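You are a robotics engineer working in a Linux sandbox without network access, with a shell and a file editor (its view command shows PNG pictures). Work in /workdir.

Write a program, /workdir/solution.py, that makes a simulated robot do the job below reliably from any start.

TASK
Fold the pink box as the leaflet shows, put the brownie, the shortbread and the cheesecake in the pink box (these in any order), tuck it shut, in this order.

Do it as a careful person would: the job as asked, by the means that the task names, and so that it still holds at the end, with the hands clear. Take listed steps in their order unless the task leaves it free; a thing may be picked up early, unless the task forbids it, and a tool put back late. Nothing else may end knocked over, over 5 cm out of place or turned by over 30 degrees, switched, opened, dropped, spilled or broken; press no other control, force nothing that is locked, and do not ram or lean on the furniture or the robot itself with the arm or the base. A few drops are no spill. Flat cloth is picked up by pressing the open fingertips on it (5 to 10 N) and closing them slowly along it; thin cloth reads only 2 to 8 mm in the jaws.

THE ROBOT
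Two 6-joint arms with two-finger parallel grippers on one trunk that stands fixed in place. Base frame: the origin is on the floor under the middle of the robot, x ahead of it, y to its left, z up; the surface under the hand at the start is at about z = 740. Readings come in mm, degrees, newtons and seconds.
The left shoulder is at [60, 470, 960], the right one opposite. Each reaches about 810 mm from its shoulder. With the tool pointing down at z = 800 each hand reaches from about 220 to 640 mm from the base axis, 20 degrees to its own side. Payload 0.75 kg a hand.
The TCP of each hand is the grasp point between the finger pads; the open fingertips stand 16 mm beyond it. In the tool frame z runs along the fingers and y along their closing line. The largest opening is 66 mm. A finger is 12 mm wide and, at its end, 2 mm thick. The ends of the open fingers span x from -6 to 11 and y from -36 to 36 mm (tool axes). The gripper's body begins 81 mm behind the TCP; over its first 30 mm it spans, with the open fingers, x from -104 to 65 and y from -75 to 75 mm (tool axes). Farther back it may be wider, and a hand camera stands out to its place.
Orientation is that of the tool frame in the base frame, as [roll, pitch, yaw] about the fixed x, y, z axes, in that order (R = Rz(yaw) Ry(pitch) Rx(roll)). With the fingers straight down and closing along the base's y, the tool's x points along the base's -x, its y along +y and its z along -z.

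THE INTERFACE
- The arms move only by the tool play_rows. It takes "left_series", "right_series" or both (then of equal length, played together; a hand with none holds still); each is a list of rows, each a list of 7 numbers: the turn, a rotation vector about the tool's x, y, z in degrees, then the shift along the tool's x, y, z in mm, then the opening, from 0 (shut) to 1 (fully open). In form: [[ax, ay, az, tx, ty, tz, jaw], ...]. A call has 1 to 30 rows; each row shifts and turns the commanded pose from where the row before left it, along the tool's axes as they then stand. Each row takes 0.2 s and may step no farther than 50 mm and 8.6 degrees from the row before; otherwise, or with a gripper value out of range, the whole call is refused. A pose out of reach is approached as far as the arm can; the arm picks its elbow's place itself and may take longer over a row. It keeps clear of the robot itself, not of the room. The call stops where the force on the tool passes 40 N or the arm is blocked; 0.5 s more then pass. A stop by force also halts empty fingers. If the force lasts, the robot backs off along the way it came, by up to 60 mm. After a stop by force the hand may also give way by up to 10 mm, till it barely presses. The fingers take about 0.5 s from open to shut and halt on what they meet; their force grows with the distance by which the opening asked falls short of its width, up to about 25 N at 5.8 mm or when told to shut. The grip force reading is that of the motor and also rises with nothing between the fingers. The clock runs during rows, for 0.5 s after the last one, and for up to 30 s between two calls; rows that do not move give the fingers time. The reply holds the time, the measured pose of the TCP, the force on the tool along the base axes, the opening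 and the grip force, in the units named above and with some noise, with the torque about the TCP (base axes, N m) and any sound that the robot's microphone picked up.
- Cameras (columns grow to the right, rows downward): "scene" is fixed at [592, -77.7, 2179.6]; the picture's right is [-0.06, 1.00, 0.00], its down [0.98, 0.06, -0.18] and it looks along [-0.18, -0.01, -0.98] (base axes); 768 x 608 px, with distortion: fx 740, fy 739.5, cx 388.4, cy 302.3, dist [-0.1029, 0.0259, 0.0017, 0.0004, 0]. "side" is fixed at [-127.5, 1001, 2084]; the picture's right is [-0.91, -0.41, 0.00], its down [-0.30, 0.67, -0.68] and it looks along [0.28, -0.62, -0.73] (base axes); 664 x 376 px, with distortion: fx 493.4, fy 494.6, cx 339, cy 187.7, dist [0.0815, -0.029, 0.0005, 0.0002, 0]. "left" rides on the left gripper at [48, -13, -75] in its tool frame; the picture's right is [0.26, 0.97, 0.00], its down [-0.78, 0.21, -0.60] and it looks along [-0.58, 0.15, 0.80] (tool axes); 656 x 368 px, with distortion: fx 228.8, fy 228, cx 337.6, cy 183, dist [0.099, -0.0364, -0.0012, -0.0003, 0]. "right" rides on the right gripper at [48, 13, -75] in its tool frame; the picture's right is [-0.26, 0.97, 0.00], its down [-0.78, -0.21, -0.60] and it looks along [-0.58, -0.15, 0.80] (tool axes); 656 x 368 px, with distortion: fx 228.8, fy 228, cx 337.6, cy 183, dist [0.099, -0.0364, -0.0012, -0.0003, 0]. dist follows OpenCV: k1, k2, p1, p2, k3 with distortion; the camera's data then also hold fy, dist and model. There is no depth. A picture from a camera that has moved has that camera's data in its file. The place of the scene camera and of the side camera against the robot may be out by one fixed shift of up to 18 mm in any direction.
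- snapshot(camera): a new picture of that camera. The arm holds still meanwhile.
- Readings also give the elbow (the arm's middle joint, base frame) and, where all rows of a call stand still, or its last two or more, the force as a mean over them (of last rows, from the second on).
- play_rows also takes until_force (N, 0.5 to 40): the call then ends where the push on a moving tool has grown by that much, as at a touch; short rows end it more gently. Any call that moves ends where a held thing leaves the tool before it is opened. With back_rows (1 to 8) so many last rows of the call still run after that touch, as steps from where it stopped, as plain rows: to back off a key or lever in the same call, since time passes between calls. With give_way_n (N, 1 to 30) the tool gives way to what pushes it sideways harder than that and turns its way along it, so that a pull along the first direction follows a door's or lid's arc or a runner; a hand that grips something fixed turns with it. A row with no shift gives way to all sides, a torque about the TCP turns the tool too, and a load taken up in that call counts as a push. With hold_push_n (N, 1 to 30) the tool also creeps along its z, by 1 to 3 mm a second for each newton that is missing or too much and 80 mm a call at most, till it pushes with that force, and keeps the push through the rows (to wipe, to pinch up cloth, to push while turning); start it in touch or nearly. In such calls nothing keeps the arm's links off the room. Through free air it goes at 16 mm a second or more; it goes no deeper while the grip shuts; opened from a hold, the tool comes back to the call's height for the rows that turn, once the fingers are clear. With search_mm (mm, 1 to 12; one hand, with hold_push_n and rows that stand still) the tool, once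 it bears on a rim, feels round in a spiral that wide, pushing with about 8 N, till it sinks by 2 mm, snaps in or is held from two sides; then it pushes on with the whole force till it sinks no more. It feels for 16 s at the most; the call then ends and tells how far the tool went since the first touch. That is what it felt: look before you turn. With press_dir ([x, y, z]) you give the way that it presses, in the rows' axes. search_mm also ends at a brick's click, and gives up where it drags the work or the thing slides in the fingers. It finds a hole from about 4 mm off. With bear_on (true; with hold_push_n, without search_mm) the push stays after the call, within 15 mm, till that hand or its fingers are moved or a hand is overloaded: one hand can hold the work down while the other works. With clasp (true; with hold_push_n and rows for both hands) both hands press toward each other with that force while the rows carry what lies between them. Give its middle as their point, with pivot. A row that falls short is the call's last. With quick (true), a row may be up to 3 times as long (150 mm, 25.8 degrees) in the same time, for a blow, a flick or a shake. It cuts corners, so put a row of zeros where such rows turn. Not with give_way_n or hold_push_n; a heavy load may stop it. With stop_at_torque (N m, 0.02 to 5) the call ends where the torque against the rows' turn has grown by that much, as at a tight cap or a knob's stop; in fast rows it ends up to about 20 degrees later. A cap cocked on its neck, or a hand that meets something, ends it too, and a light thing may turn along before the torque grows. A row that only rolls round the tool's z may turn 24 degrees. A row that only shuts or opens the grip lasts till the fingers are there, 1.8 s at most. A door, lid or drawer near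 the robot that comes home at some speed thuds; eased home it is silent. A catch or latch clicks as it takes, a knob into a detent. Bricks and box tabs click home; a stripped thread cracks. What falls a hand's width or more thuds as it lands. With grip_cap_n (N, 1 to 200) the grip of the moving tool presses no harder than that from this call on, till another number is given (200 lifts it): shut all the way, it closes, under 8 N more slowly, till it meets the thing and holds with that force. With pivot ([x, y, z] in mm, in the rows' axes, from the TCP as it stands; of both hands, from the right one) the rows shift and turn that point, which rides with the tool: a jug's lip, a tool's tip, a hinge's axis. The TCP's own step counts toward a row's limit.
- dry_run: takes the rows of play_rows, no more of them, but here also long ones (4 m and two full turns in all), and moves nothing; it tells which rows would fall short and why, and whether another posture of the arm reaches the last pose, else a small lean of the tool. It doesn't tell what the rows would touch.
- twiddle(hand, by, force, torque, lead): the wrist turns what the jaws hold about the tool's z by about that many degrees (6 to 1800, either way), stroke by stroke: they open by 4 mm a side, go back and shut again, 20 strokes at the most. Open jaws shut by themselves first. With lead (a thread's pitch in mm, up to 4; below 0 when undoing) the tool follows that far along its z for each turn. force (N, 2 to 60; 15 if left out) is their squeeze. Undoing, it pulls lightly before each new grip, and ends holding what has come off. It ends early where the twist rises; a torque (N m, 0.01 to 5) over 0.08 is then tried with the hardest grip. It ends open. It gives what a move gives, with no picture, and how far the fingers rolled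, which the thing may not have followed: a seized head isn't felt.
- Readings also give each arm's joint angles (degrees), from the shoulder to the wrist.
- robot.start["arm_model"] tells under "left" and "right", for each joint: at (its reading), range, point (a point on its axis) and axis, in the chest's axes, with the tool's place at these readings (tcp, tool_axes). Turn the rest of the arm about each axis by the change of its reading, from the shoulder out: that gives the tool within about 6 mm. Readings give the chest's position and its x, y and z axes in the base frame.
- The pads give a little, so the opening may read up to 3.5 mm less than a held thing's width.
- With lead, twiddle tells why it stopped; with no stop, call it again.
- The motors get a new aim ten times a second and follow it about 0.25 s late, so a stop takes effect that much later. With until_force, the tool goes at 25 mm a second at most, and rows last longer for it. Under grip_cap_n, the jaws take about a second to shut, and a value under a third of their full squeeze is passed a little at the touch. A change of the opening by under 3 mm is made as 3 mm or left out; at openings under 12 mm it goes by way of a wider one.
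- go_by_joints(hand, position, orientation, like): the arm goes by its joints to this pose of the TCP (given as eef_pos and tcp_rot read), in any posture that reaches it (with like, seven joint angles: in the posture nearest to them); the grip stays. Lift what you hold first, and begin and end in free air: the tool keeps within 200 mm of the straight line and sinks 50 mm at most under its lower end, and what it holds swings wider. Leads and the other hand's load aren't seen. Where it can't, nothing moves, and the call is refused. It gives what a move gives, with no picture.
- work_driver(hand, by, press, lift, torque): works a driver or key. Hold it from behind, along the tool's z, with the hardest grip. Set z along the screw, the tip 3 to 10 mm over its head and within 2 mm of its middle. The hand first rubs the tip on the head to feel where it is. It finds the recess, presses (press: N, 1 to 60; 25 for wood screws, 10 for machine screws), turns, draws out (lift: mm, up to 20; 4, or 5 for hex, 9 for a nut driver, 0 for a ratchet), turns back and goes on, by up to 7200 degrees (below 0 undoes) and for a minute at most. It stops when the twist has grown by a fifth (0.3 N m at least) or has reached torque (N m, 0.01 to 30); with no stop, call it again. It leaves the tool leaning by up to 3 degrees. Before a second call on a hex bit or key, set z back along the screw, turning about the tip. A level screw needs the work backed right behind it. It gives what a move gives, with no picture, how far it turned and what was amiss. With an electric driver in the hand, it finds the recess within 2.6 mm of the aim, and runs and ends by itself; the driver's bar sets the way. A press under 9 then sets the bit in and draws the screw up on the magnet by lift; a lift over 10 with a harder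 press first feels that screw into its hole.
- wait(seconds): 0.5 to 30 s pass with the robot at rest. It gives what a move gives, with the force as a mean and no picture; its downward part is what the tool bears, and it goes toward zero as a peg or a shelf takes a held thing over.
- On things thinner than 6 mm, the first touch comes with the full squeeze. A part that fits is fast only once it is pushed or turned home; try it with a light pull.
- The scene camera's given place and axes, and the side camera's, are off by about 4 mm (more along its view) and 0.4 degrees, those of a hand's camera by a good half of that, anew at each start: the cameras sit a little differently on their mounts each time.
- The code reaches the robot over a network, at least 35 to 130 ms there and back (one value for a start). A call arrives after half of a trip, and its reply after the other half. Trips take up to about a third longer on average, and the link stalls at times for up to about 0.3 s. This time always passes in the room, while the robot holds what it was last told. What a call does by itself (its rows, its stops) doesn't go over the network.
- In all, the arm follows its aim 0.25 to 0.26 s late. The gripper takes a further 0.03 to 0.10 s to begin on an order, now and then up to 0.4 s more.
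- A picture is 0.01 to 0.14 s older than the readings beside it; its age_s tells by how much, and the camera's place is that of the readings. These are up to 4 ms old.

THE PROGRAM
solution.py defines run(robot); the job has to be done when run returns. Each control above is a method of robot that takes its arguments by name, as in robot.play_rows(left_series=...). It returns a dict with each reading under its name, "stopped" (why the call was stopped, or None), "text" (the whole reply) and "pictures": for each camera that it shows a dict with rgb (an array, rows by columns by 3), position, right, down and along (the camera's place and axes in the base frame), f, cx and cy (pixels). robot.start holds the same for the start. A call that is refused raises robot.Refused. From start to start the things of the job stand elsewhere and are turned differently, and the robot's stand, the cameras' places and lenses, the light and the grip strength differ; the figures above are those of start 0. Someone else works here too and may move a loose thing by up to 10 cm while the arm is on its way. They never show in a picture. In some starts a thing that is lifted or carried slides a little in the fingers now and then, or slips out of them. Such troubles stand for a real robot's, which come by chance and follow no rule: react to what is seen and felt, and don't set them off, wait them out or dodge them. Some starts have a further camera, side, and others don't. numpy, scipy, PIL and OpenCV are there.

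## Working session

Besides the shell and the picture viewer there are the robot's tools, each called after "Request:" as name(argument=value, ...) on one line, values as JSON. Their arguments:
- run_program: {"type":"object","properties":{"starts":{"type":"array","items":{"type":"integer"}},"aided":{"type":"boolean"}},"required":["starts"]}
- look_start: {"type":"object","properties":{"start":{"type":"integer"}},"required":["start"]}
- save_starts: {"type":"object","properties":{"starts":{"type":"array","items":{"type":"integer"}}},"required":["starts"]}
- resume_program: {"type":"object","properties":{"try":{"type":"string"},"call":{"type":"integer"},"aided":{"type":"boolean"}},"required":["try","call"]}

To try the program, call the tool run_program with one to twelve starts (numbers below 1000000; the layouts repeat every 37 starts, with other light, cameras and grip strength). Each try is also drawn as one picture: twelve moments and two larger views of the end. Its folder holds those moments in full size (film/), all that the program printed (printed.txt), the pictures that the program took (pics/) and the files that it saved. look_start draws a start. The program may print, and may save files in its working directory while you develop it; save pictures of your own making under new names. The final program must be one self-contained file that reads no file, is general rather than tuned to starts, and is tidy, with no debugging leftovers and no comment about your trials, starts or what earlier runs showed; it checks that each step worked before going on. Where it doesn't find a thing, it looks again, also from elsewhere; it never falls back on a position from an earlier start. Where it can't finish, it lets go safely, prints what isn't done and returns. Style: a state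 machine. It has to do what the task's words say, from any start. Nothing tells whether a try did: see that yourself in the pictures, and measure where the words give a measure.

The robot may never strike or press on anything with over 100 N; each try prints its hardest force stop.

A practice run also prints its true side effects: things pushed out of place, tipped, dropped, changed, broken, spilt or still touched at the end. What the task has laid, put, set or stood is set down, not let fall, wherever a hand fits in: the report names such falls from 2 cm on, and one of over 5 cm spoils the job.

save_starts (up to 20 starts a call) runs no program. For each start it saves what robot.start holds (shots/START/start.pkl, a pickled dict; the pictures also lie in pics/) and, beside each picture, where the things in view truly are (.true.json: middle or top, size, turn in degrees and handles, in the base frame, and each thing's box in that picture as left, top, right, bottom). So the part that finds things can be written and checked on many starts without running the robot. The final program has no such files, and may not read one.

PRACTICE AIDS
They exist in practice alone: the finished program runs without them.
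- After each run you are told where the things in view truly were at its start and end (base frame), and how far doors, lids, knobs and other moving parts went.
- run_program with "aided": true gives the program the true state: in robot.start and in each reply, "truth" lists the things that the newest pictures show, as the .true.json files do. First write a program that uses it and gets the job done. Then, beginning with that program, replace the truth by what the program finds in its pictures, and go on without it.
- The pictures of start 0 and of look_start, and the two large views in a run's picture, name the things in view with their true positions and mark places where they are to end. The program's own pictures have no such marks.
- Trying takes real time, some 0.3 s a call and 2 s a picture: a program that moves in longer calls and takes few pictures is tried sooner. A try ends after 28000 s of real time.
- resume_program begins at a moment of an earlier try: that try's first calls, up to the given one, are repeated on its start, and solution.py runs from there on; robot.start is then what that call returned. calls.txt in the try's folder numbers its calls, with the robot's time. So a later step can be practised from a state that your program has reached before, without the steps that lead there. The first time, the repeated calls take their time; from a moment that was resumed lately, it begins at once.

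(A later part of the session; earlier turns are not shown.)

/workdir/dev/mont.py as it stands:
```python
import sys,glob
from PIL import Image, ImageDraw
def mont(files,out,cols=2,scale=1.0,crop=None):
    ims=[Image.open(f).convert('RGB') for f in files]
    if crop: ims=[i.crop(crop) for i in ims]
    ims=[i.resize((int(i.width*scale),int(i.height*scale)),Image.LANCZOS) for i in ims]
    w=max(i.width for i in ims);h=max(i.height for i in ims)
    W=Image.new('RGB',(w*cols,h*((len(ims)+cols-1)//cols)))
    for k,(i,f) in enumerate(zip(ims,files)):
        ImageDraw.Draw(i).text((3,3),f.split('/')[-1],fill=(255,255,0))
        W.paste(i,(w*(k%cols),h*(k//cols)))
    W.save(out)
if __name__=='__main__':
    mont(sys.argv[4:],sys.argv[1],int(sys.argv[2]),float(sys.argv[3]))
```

View /tmp/a.png

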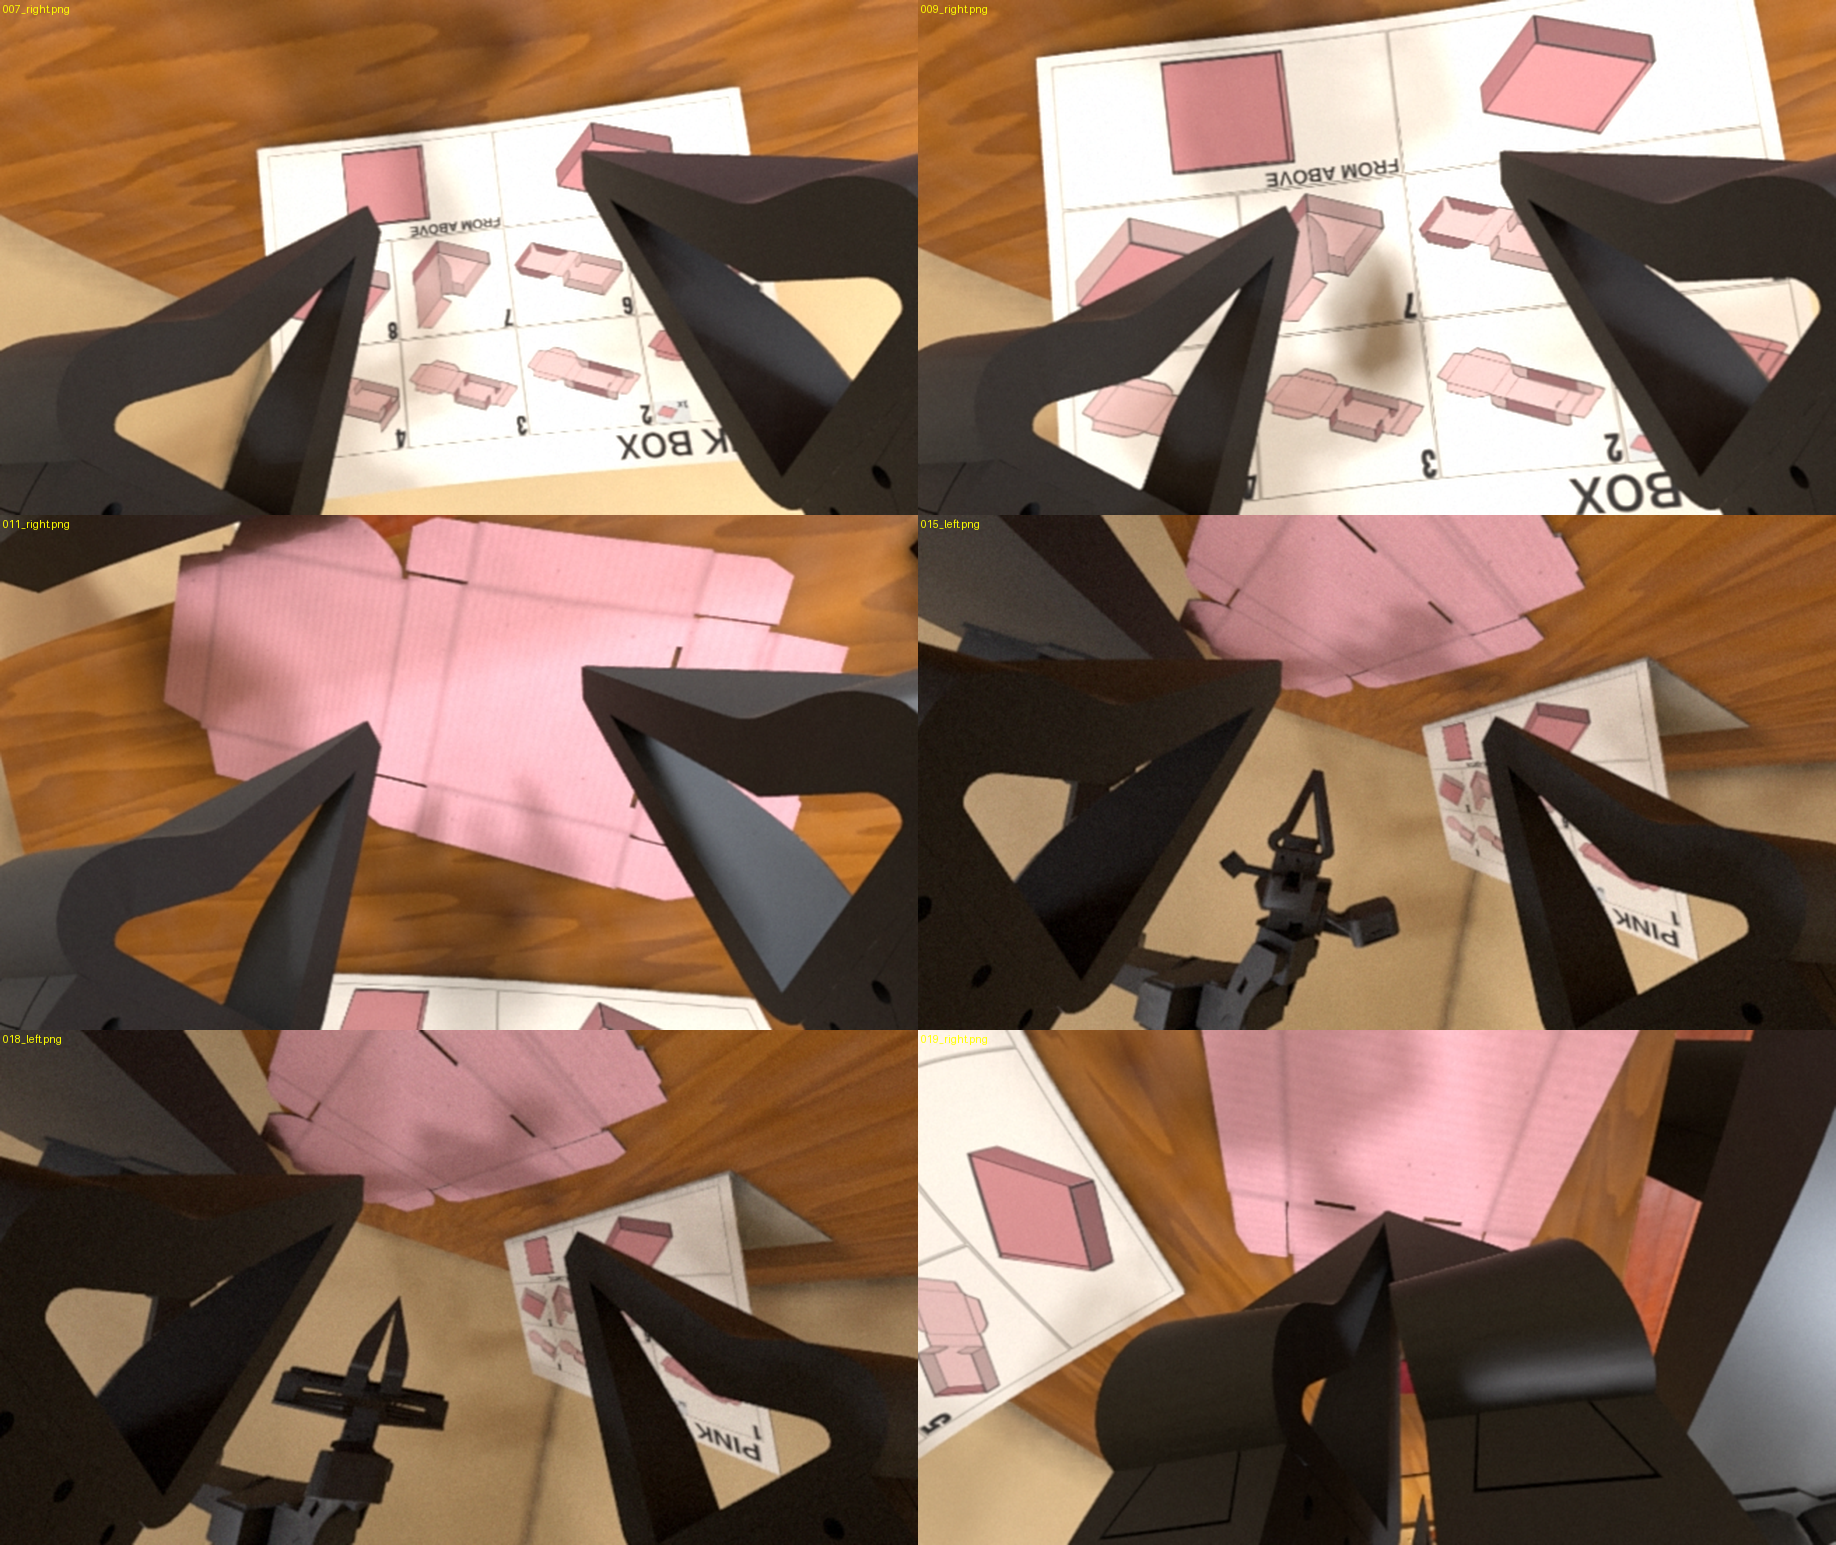

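```bash
cd /workdir; cat > dev/geo.py <<'E'
import json,glob,pickle,numpy as np,cv2
from collections import defaultdict
def truth(s):
    T={}
    for f in glob.glob(f'/workdir/shots/{s}/pics/*.true.json'):
        for t in json.load(open(f))['things']: T.setdefault(t['name'],t)
    return T
def boxpose(T):
    # u: toward the front wall, v = z x u
    P=np.array([T[n][k] for n in('pink box lid','pink box back wall','pink box front wall','pink box wall top','pink box inner wall') for k in('centre','pivot') if n in T])[:,:2]
    c=np.array(T['pink box']['centre'][:2])
    u=np.linalg.svd(P-P.mean(0))[2][0]
    if u[1]<0:u=-u
    return c,u,np.array([-u[1],u[0]])
if __name__=='__main__':
    A=defaultdict(list)
    for s in range(37):
        T=truth(s);c,u,v=boxpose(T)
        for n,t in T.items():
            if n.startswith('pink'):
                for k in('centre','pivot','top','handles'):
                    if k in t:
                        p=np.array(t[k]).reshape(-1)
                        A[n,k].append([(p[:2]-c)@u,(p[:2]-c)@v,p[2]])
        if 'box leaflet' in T: print(s,T['box leaflet'])
    for k,a in sorted(A.items()): print(k,np.mean(a,0).round(1),np.std(a,0).round(1),len(a))
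E
python3 dev/geo.py
cat > dev/rect.py <<'E'
import sys; sys.path.insert(0,'/workdir/dev')
from geo import *
def project(cam,P):
    d=P-cam['position']; z=d@cam['along']; x=d@cam['right']/z; y=d@cam['down']/z
    k1,k2,p1,p2,k3=cam['dist']; r2=x*x+y*y; g=1+k1*r2+k2*r2*r2+k3*r2**3
    return np.stack([cam['f']*(x*g+2*p1*x*y+p2*(r2+2*x*x))+cam['cx'],cam['fy']*(y*g+p1*(r2+2*y*y)+2*p2*x*y)+cam['cy']],-1)
S=3
U,V=np.meshgrid(np.arange(-400,230,1/S),np.arange(165,-165,-1/S))
ims=[]
for s in range(37):
    T=truth(s);c,u,v=boxpose(T);d=pickle.load(open(f'/workdir/shots/{s}/start.pkl','rb'))
    for cn in('scene',):
        cam=d['pictures'][cn]
        P=np.concatenate([c+U[...,None]*u+V[...,None]*v,np.full(U.shape+(1,),743.)],-1)
        m=project(cam,P).astype(np.float32)
        im=cv2.remap(cam['rgb'],m[...,0],m[...,1],cv2.INTER_CUBIC)
        cv2.imwrite(f'/tmp/rect{s}.png',im[...,::-1])
E
python3 dev/rect.py; python3 dev/mont.py /tmp/a.png 4 0.25 /tmp/rect{0,1,2,3,4,5,6,7,8,9,10,11,12,13,14,15,16,17,18,19}.png
```

```text
10 {'name': 'box leaflet', 'centre': [676.0, -323.0, 873.0], 'size': [420.0, 193.0, 265.0], 'yaw': -93.0, 'tilt': 0, 'foot_top_z': [740.0, 1005.0], 'box': [52, 107, 267, 345]}
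22 {'name': 'box leaflet', 'centre': [705.0, -167.0, 873.0], 'size': [420.0, 193.0, 265.0], 'yaw': -88.0, 'tilt': 0, 'foot_top_z': [740.0, 1005.0], 'box': [70, 185, 325, 382]}
('pink box', 'centre') [  0.   0. 741.] [0. 0. 0.] 37
('pink box back wall', 'centre') [-122.3    0.   741. ] [0.4 0.4 0. ] 37
('pink box back wall', 'pivot') [-9.66e+01  1.00e-01  7.41e+02] [0.4 0.4 0. ] 37
('pink box front wall', 'centre') [122.2   0.  741. ] [0.4 0.4 0. ] 37
('pink box front wall', 'pivot') [ 96.6   0.  741. ] [0.4 0.4 0. ] 37
('pink box inner wall', 'centre') [179.6   0.  741. ] [0.4 0.4 0. ] 37
('pink box inner wall', 'handles') [196.6  -0.  741. ] [0.5 0.3 0. ] 37
('pink box inner wall', 'pivot') [154.4   0.  741. ] [0.4 0.4 0. ] 37
('pink box inside', 'top') [ -1.7   0.  743. ] [0.4 0.4 0. ] 37
('pink box left back ear', 'centre') [-121.8 -117.   741. ] [0.4 0.4 0. ] 33
('pink box left back ear', 'handles') [-143.7 -106.8  741. ] [0.3 0.4 0. ] 33
('pink box left back ear', 'pivot') [ -93.2 -117.6  741. ] [0.5 0.4 0. ] 33
('pink box left front ear', 'centre') [ 122.5 -117.   741. ] [0.4 0.4 0. ] 29
('pink box left front ear', 'handles') [ 145.2 -106.7  741. ] [0.5 0.3 0. ] 29
('pink box left front ear', 'pivot') [  93.2 -117.7  741. ] [0.5 0.4 0. ] 29
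('pink box left lid wing', 'centre') [-243. -107.  741.] [0. 0. 0.] 1
('pink box left lid wing', 'handles') [-254.6 -121.9  741. ] [0. 0. 0.] 1
('pink box left lid wing', 'pivot') [-239.   -87.3  741. ] [0. 0. 0.] 1
('pink box left side', 'centre') [  -0.  -117.1  741. ] [0.3 0.4 0. ] 37
('pink box left side', 'pivot') [ -0.  -91.5 741. ] [0.4 0.4 0. ] 37
('pink box lid', 'centre') [-239.3   -0.   741. ] [0.4 0.4 0. ] 25
('pink box lid', 'pivot') [-1.477e+02 -1.000e-01  7.410e+02] [0.4 0.4 0. ] 25
('pink box right back ear', 'centre') [-121.8  117.   741. ] [0.4 0.4 0. ] 37
('pink box right back ear', 'handles') [-143.7  112.8  741. ] [0.4 0.4 0. ] 37
('pink box right back ear', 'pivot') [-93.2 117.8 741. ] [0.4 0.5 0. ] 37
('pink box right front ear', 'centre') [122.5 117.  741. ] [0.4 0.4 0. ] 37
('pink box right front ear', 'handles') [145.2 112.8 741. ] [0.4 0.4 0. ] 37
('pink box right front ear', 'pivot') [ 93.1 117.7 741. ] [0.4 0.4 0. ] 37
('pink box right lid wing', 'centre') [-242.7  107.2  741. ] [0.3 0.5 0. ] 18
('pink box right lid wing', 'handles') [-254.2  122.   741. ] [0.4 0.3 0. ] 18
('pink box right lid wing', 'pivot') [-239.3   87.   741. ] [0.5 0.5 0. ] 18
('pink box right side', 'centre') [  0.  117.2 741. ] [0.4 0.3 0. ] 37
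('pink box right side', 'pivot') [-1.00e-01  9.15e+01  7.41e+02] [0.4 0.4 0. ] 37
('pink box wall top', 'centre') [151.2   0.  741. ] [0.3 0.5 0. ] 37
('pink box wall top', 'pivot') [147.6   0.  741. ] [0.5 0.4 0. ] 37
```

View /tmp/a.png

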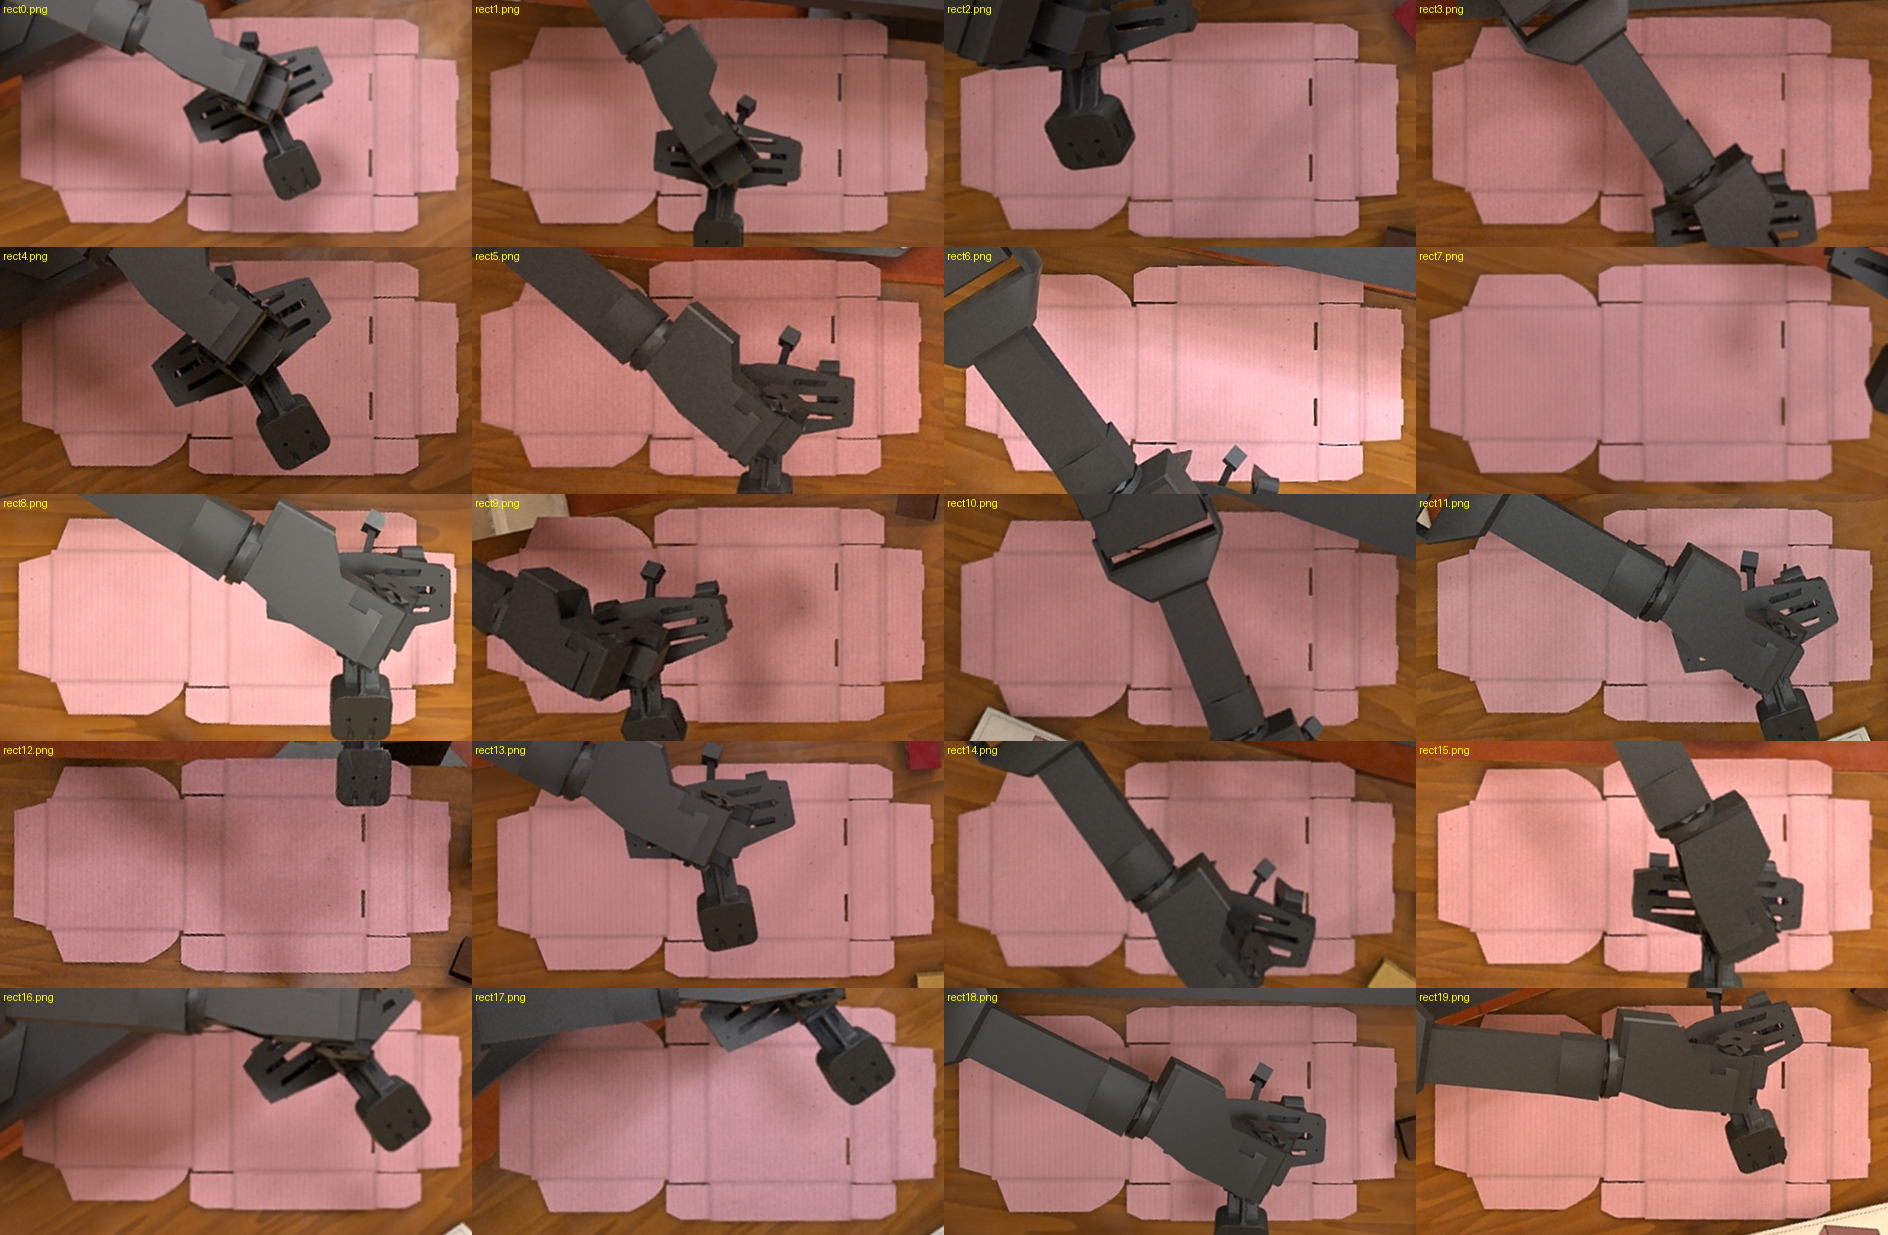

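```bash
cd /workdir; cat > dev/med.py <<'E'
import cv2,numpy as np
def pink(im):
    f=im.astype(np.float32)+1; b,g,r=f[...,0],f[...,1],f[...,2]
    return np.clip((b/r-0.42)/0.2,0,1)*np.clip((r/g-1.08)/0.08,0,1)*np.clip((b-35)/30,0,1)
ref=cv2.imread('/tmp/rect7.png'); pr=cv2.GaussianBlur(pink(ref),(0,0),6)
out=[];Ws=[]
for s in range(37):
    im=cv2.imread(f'/tmp/rect{s}.png'); p=cv2.GaussianBlur(pink(im),(0,0),6)
    f=im.astype(np.float32)+1; dark=(f[...,2]/f[...,1]<1.12)&(f[...,2]<200)
    mask=(~cv2.dilate(dark.astype(np.uint8),np.ones((41,41))).astype(bool)).astype(np.uint8)
    sm=lambda a:cv2.resize(a,None,fx=1/3,fy=1/3,interpolation=cv2.INTER_AREA)
    W=np.eye(2,3,dtype=np.float32)
    try:
        cc,W=cv2.findTransformECC(sm(pr),sm(p),W,cv2.MOTION_AFFINE,(3,200,1e-6),sm(mask),5)
    except Exception as e: continue
    W[:,2]*=3
    if cc<0.97: continue
    Ws.append(W)
    out.append(cv2.warpAffine(im,W,im.shape[1::-1],flags=cv2.INTER_CUBIC|cv2.WARP_INVERSE_MAP))
print(len(out),np.mean(Ws,0))
M=np.median(np.array(out),0).astype(np.uint8)
M=cv2.warpAffine(M,np.mean(Ws,0),M.shape[1::-1],flags=cv2.INTER_CUBIC)
cv2.imwrite('/tmp/med.png',M)
G=M.copy()
for u in range(-400,230,20):
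    x=(u+400)*3; cv2.line(G,(x,0),(x,12),(255,255,255)); cv2.putText(G,str(u),(x-12,25),0,0.35,(255,255,255))
for v in range(-160,165,20):
    y=(165-v)*3; cv2.line(G,(0,y),(12,y),(255,255,255)); cv2.putText(G,str(v),(14,y+4),0,0.35,(255,255,255))
cv2.imwrite('/tmp/a.png',G)
m=(pink(M)>0.5).astype(np.uint8)
cs,_=cv2.findContours(m,cv2.RETR_LIST,cv2.CHAIN_APPROX_NONE)
for c in cs:
    if len(c)>50: print([(round(x/3-400,1),round(165-y/3,1)) for x,y in cv2.approxPolyDP(c,2.5,True)[:,0].tolist()])
E
python3 dev/med.py
```

```text
21 [[ 9.8876572e-01 -2.3907463e-03  1.8466061e+01]
 [ 7.6818536e-04  9.8681712e-01  4.9672937e+00]]
[(89.7, -36.0), (91.7, -37.3), (91.3, -70.3), (89.3, -70.0), (88.3, -67.3), (88.3, -37.0)]
[(-45.3, 6.0), (-44.3, 6.7), (-41.7, 3.7), (-36.3, 4.3), (-33.7, 1.0), (-32.3, -5.3), (-39.3, -3.7), (-41.3, -1.0), (-42.7, -2.0), (-41.7, -4.0), (-42.7, -4.3)]
[(89.0, 65.3), (92.0, 63.3), (91.7, 32.3), (89.7, 30.0), (88.3, 32.3), (88.0, 63.7)]
[(-204.0, 126.0), (-194.0, 121.3), (-197.7, 121.0), (-198.7, 122.7), (-202.7, 123.7)]
[(204.0, 83.0), (196.0, 85.0), (149.7, 87.7), (149.0, 91.0), (152.7, 91.7), (154.0, 94.3), (154.3, 126.7), (152.0, 130.0), (134.0, 139.3), (96.3, 138.7), (89.7, 141.0), (79.7, 140.3), (78.0, 141.7), (72.3, 140.7), (71.0, 141.3), (72.0, 142.7), (71.0, 140.7), (64.3, 141.3), (63.7, 140.3), (63.3, 141.3), (60.3, 140.3), (44.7, 141.3), (40.0, 140.3), (22.3, 141.3), (-77.7, 140.3), (-93.0, 141.3), (-101.0, 138.7), (-107.7, 140.0), (-110.7, 139.0), (-131.3, 139.0), (-150.3, 130.7), (-153.0, 127.7), (-154.0, 92.3), (-150.0, 91.0), (-110.0, 91.3), (-105.0, 92.3), (-96.0, 90.7), (-99.0, 89.3), (-148.0, 89.7), (-151.0, 86.0), (-155.0, 87.0), (-157.0, 94.3), (-162.3, 102.7), (-166.3, 106.3), (-178.0, 114.0), (-176.7, 114.3), (-178.7, 114.3), (-180.7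, 117.0), (-201.3, 128.7), (-308.3, 127.3), (-311.7, 123.3), (-321.3, 96.7), (-326.7, 85.7), (-332.3, 84.7), (-333.3, 80.7), (-336.0, 79.0), (-372.7, 68.3), (-375.7, 66.0), (-375.7, -73.7), (-363.0, -78.3), (-335.0, -85.7), (-332.0, -91.0), (-327.0, -91.3), (-310.3, -132.0), (-307.7, -134.3), (-202.3, -134.0), (-178.7, -121.7), (-162.0, -108.0), (-156.3, -99.0), (-155.0, -92.3), (-152.7, -91.0), (-151.0, -91.3), (-149.3, -95.0), (-147.0, -96.0), (-99.0, -95.3), (-96.0, -96.7), (-96.7, -97.7), (-146.0, -97.0), (-153.0, -98.7), (-152.7, -134.0), (-150.0, -136.7), (-133.7, -144.3), (-98.7, -144.3), (-91.3, -146.7), (-35.7, -146.7), (-27.3, -145.7), (-13.7, -147.0), (-2.3, -146.0), (19.0, -147.0), (29.7, -146.0), (87.3, -146.7), (96.3, -144.3), (128.7, -144.7), (135.7, -143.7), (151.0, -135.7), (153.7, -132.7), (154.0, -101.3), (152.0, -97.3), (149.0, -97.0), (150.7, -92.3), (203.0, -89.3), (204.3, -87.7), (204.0, -76.7), (204.3, -72.7), (207.0, -69.0), (207.3, -39.3), (204.7, -35.3), (204.0, -31.7), (204.0, 28.3), (207.0, 32.7), (207.3, 58.3), (207.0, 62.7), (204.3, 66.3)]
[(-56.3, 158.7), (-54.7, 158.3), (-49.0, 152.0), (-48.3, 154.3), (-50.7, 155.0), (-51.7, 157.3), (-54.3, 157.3), (-53.0, 158.7)]
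[(-102.3, 151.3), (-112.0, 157.7), (-108.7, 159.0), (-115.3, 157.3), (-118.3, 158.3), (-120.0, 157.0), (-121.3, 157.7), (-121.3, 156.3), (-125.7, 158.0), (-127.3, 156.0), (-122.7, 154.3), (-121.7, 152.3), (-123.3, 151.7), (-119.0, 151.0), (-119.3, 149.3), (-115.7, 150.7), (-114.3, 149.3)]
[(-111.3, 163.0), (-99.7, 163.0)]
```

View /tmp/a.png

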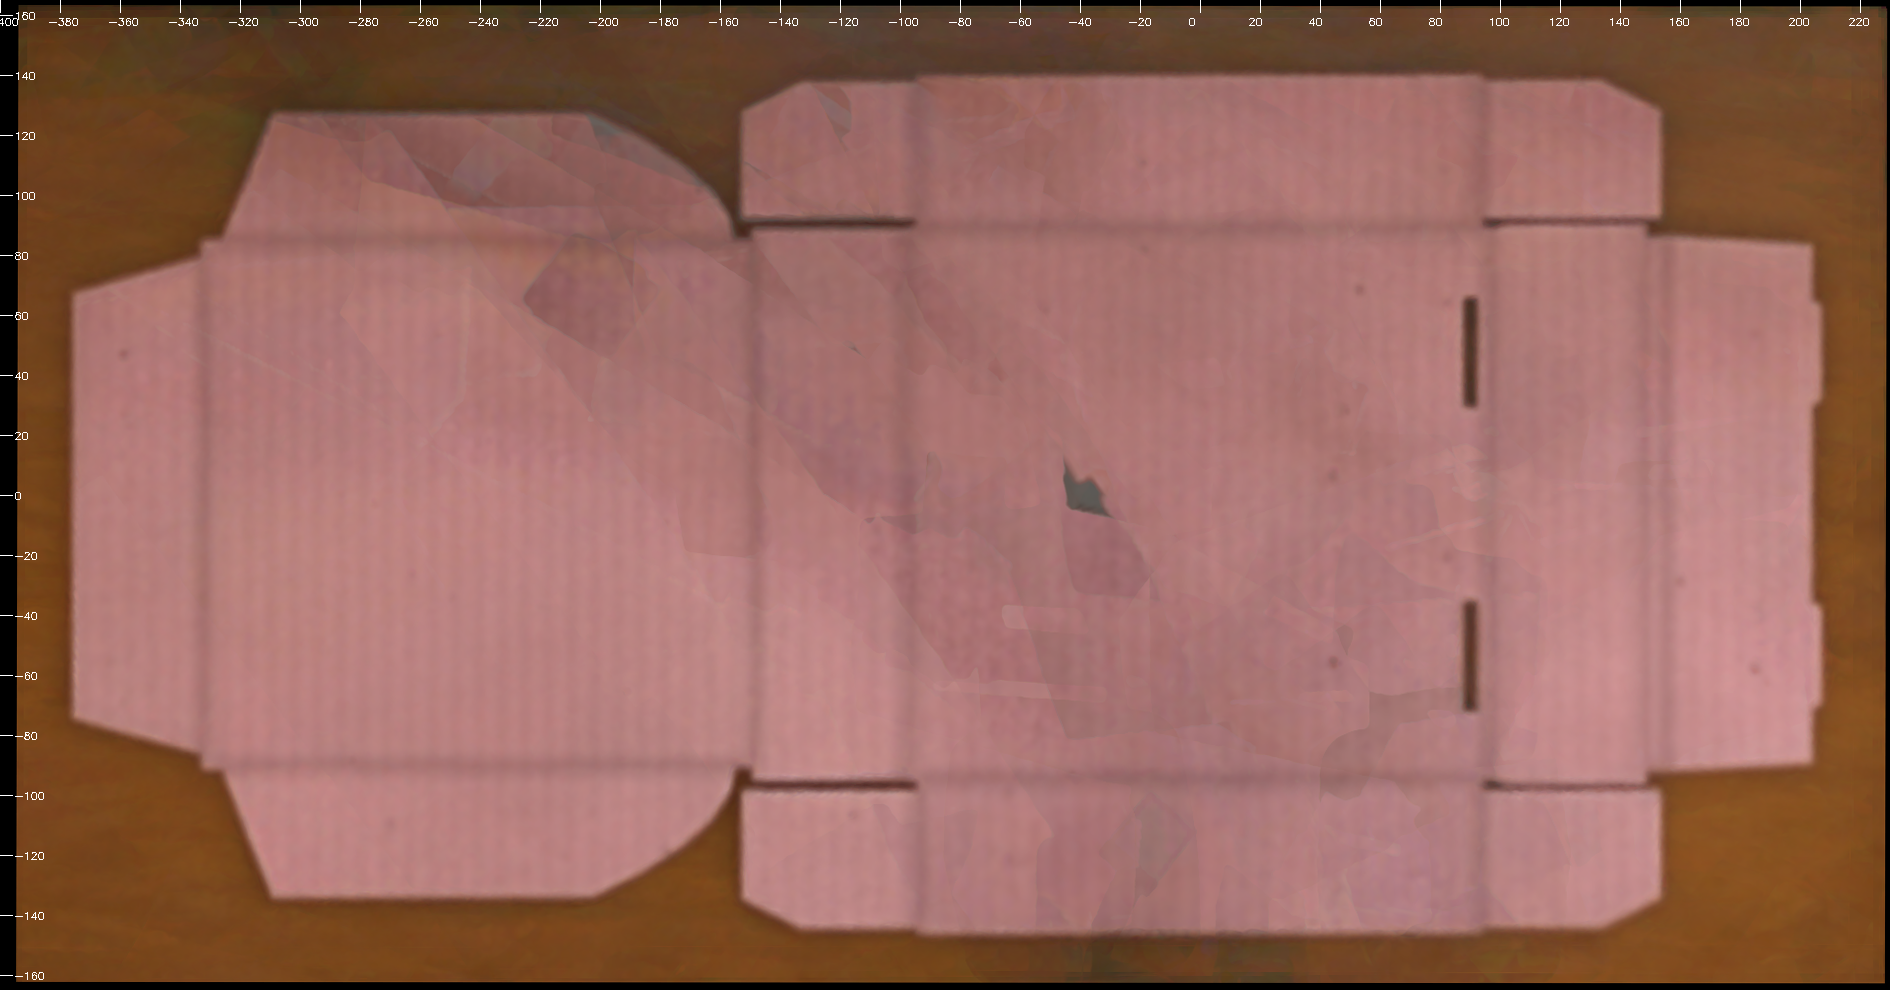

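```bash
cd /workdir; cat > dev/lib0.py <<'E'
import numpy as np, time, os, pickle, cv2
from scipy.spatial.transform import Rotation as Rot
np.set_printoptions(precision=1, suppress=True, linewidth=200)
DOWN = np.diag([-1., 1, -1])
def Rx(a): return Rot.from_euler('x', a, degrees=True).as_matrix()
def Ry(a): return Rot.from_euler('y', a, degrees=True).as_matrix()
def Rz(a): return Rot.from_euler('z', a, degrees=True).as_matrix()
def rotvec(R): return np.degrees(Rot.from_matrix(R).as_rotvec())
def rotm(v): return Rot.from_rotvec(np.radians(v)).as_matrix()
HANDS = ('left', 'right')
class Rig:
    def __init__(s, robot):
        s.robot = robot; s.r = robot.start; s.log = []
        s.cmd = {h: s.read(h) for h in HANDS}
        s.jaw = {h: min(1., s.r[h+'_grip_width']/66) for h in HANDS}
    def read(s, h):
        return np.array(s.r[h+'_eef_pos'], float), Rot.from_euler('xyz', s.r[h+'_tcp_rot'], degrees=True).as_matrix()
    def path(s, h, way, step, ang):
        p0, R0 = s.cmd[h]; j0 = s.jaw[h]; out = []
        for w in way:
            p1 = np.array(w[0], float); R1 = w[1]; j1 = w[2] if len(w) > 2 else j0
            rv = rotvec(R0.T @ R1)
            n = int(max(1, np.ceil(np.linalg.norm(p1-p0)/step-1e-6), np.ceil(np.linalg.norm(rv)/ang-1e-6)))
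            out += [(p0+(p1-p0)*k/n, R0 @ rotm(rv*k/n), j0+(j1-j0)*k/n) for k in range(1, n+1)]
            p0, R0, j0 = p1, R1, j1
        return out
    def move(s, step=35, ang=8, rest=0, left=None, right=None, **kw):
        paths = {h: s.path(h, w, step, ang) for h, w in (('left', left), ('right', right)) if w is not None}
        n = max(len(p) for p in paths.values()) + rest
        for p in paths.values(): p += [p[-1]]*(n-len(p))
        for i in range(0, n, 30):
            series = {}
            for h, P in paths.items():
                rows = []; p0, R0 = s.cmd[h]
                for p1, R1, j in P[i:i+30]:
                    rows.append([float(v) for v in (*rotvec(R0.T@R1), *(R0.T@(p1-p0)), np.clip(j, 0, 1))]); p0, R0 = p1, R1
                series[h+'_series'] = rows; s.cmd[h] = (p0, R0); s.jaw[h] = j
            s.r = s.robot.play_rows(**series, **kw)
            s.log.append(dict(kind='move', cmd=dict(s.cmd), r={k: v for k, v in s.r.items() if k != 'pictures'}))
            extra = [l for l in s.r['text'].split('\n') if not l.startswith(('time_s', 'left_', 'right_', 'chest', 'left joints allow', 'right joints allow'))]
            if extra: print('   !!', extra)
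            if s.r['stopped']:
                print('   STOPPED', s.r['stopped'])
                for h in paths: s.cmd[h] = s.read(h)
                return False
        return True
    def go(s, h, p, R, jaw=None, **kw):
        return s.move(**{h: [(p, R, s.jaw[h] if jaw is None else jaw)]}, **kw)
    def snap(s, cam):
        r = s.robot.snapshot(camera=cam)
        s.truth = r.get('truth')
        s.log.append(dict(kind='snap', cam=cam, pic=r['pictures'][cam], truth=r.get('truth'), r={k: v for k, v in s.r.items() if k != 'pictures'}, cmd=dict(s.cmd)))
        return r['pictures'][cam]
    def save(s):
        pickle.dump(dict(log=s.log, start=s.robot.start), open('log.pkl', 'wb'))
def true_box(truth):
    T = {t['name']: t for t in truth}
    P = np.array([T[n][k] for n in ('pink box lid', 'pink box back wall', 'pink box front wall', 'pink box wall top', 'pink box inner wall') for k in ('centre', 'pivot') if n in T])[:, :2]
    u = np.linalg.svd(P-P.mean(0))[2][0]
    if u[1] < 0: u = -u
    B = np.eye(4); B[:3, :3] = Rz(np.degrees(np.arctan2(u[1], u[0]))); B[:3, 3] = [*T['pink box']['centre'][:2], 740]
    return B
def angles(truth):
    return ' '.join('%s=%.0f' % (''.join(w[0] for w in t['name'].split()[2:]) if t['name'] != 'pink box lid' else 'lid', t['now']) for t in sorted(truth, key=lambda t: t['name']) if 'now' in t) + ' | ' + ' '.join('%s yaw %s tilt %s' % (t['centre'], t['yaw'], t['tilt']) for t in truth if t['name'] == 'pink box')
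E
cat > dev/e1.py <<'E'
def run(robot):
    g = Rig(robot); rng = np.random.default_rng(1)
    B = true_box(robot.start['truth'])
    c = B[:3, 3]
    for h, o, park in (('right', 'left', [300, 400, 1000]), ('left', 'right', [300, -450, 1000])):
        g.go(o, park, DOWN)
        for i in range(22):
            yaw = rng.uniform(-80, 80); pitch = rng.uniform(0, 45); roll = rng.uniform(-20, 20)
            R = Rz(yaw) @ Ry(pitch) @ Rx(roll) @ DOWN
            p = c + [rng.uniform(-60, 60), rng.uniform(-60, 60) + (60 if h == 'left' else 0), rng.uniform(70, 170)]
            g.go(h, p, R, 1, rest=3)
            pr, Rr = g.read(h)
            print(h, i, round(yaw), round(pitch), round(roll), pr-p, rotvec(Rr@R.T), g.r[h+'_force'], g.r[h+'_joint angles'])
            g.snap(h)
        g.go(h, c+[0, 0, 250], DOWN)
    g.save()
E
cat dev/lib0.py dev/e1.py > solution.py
```

```text
(no output)
```

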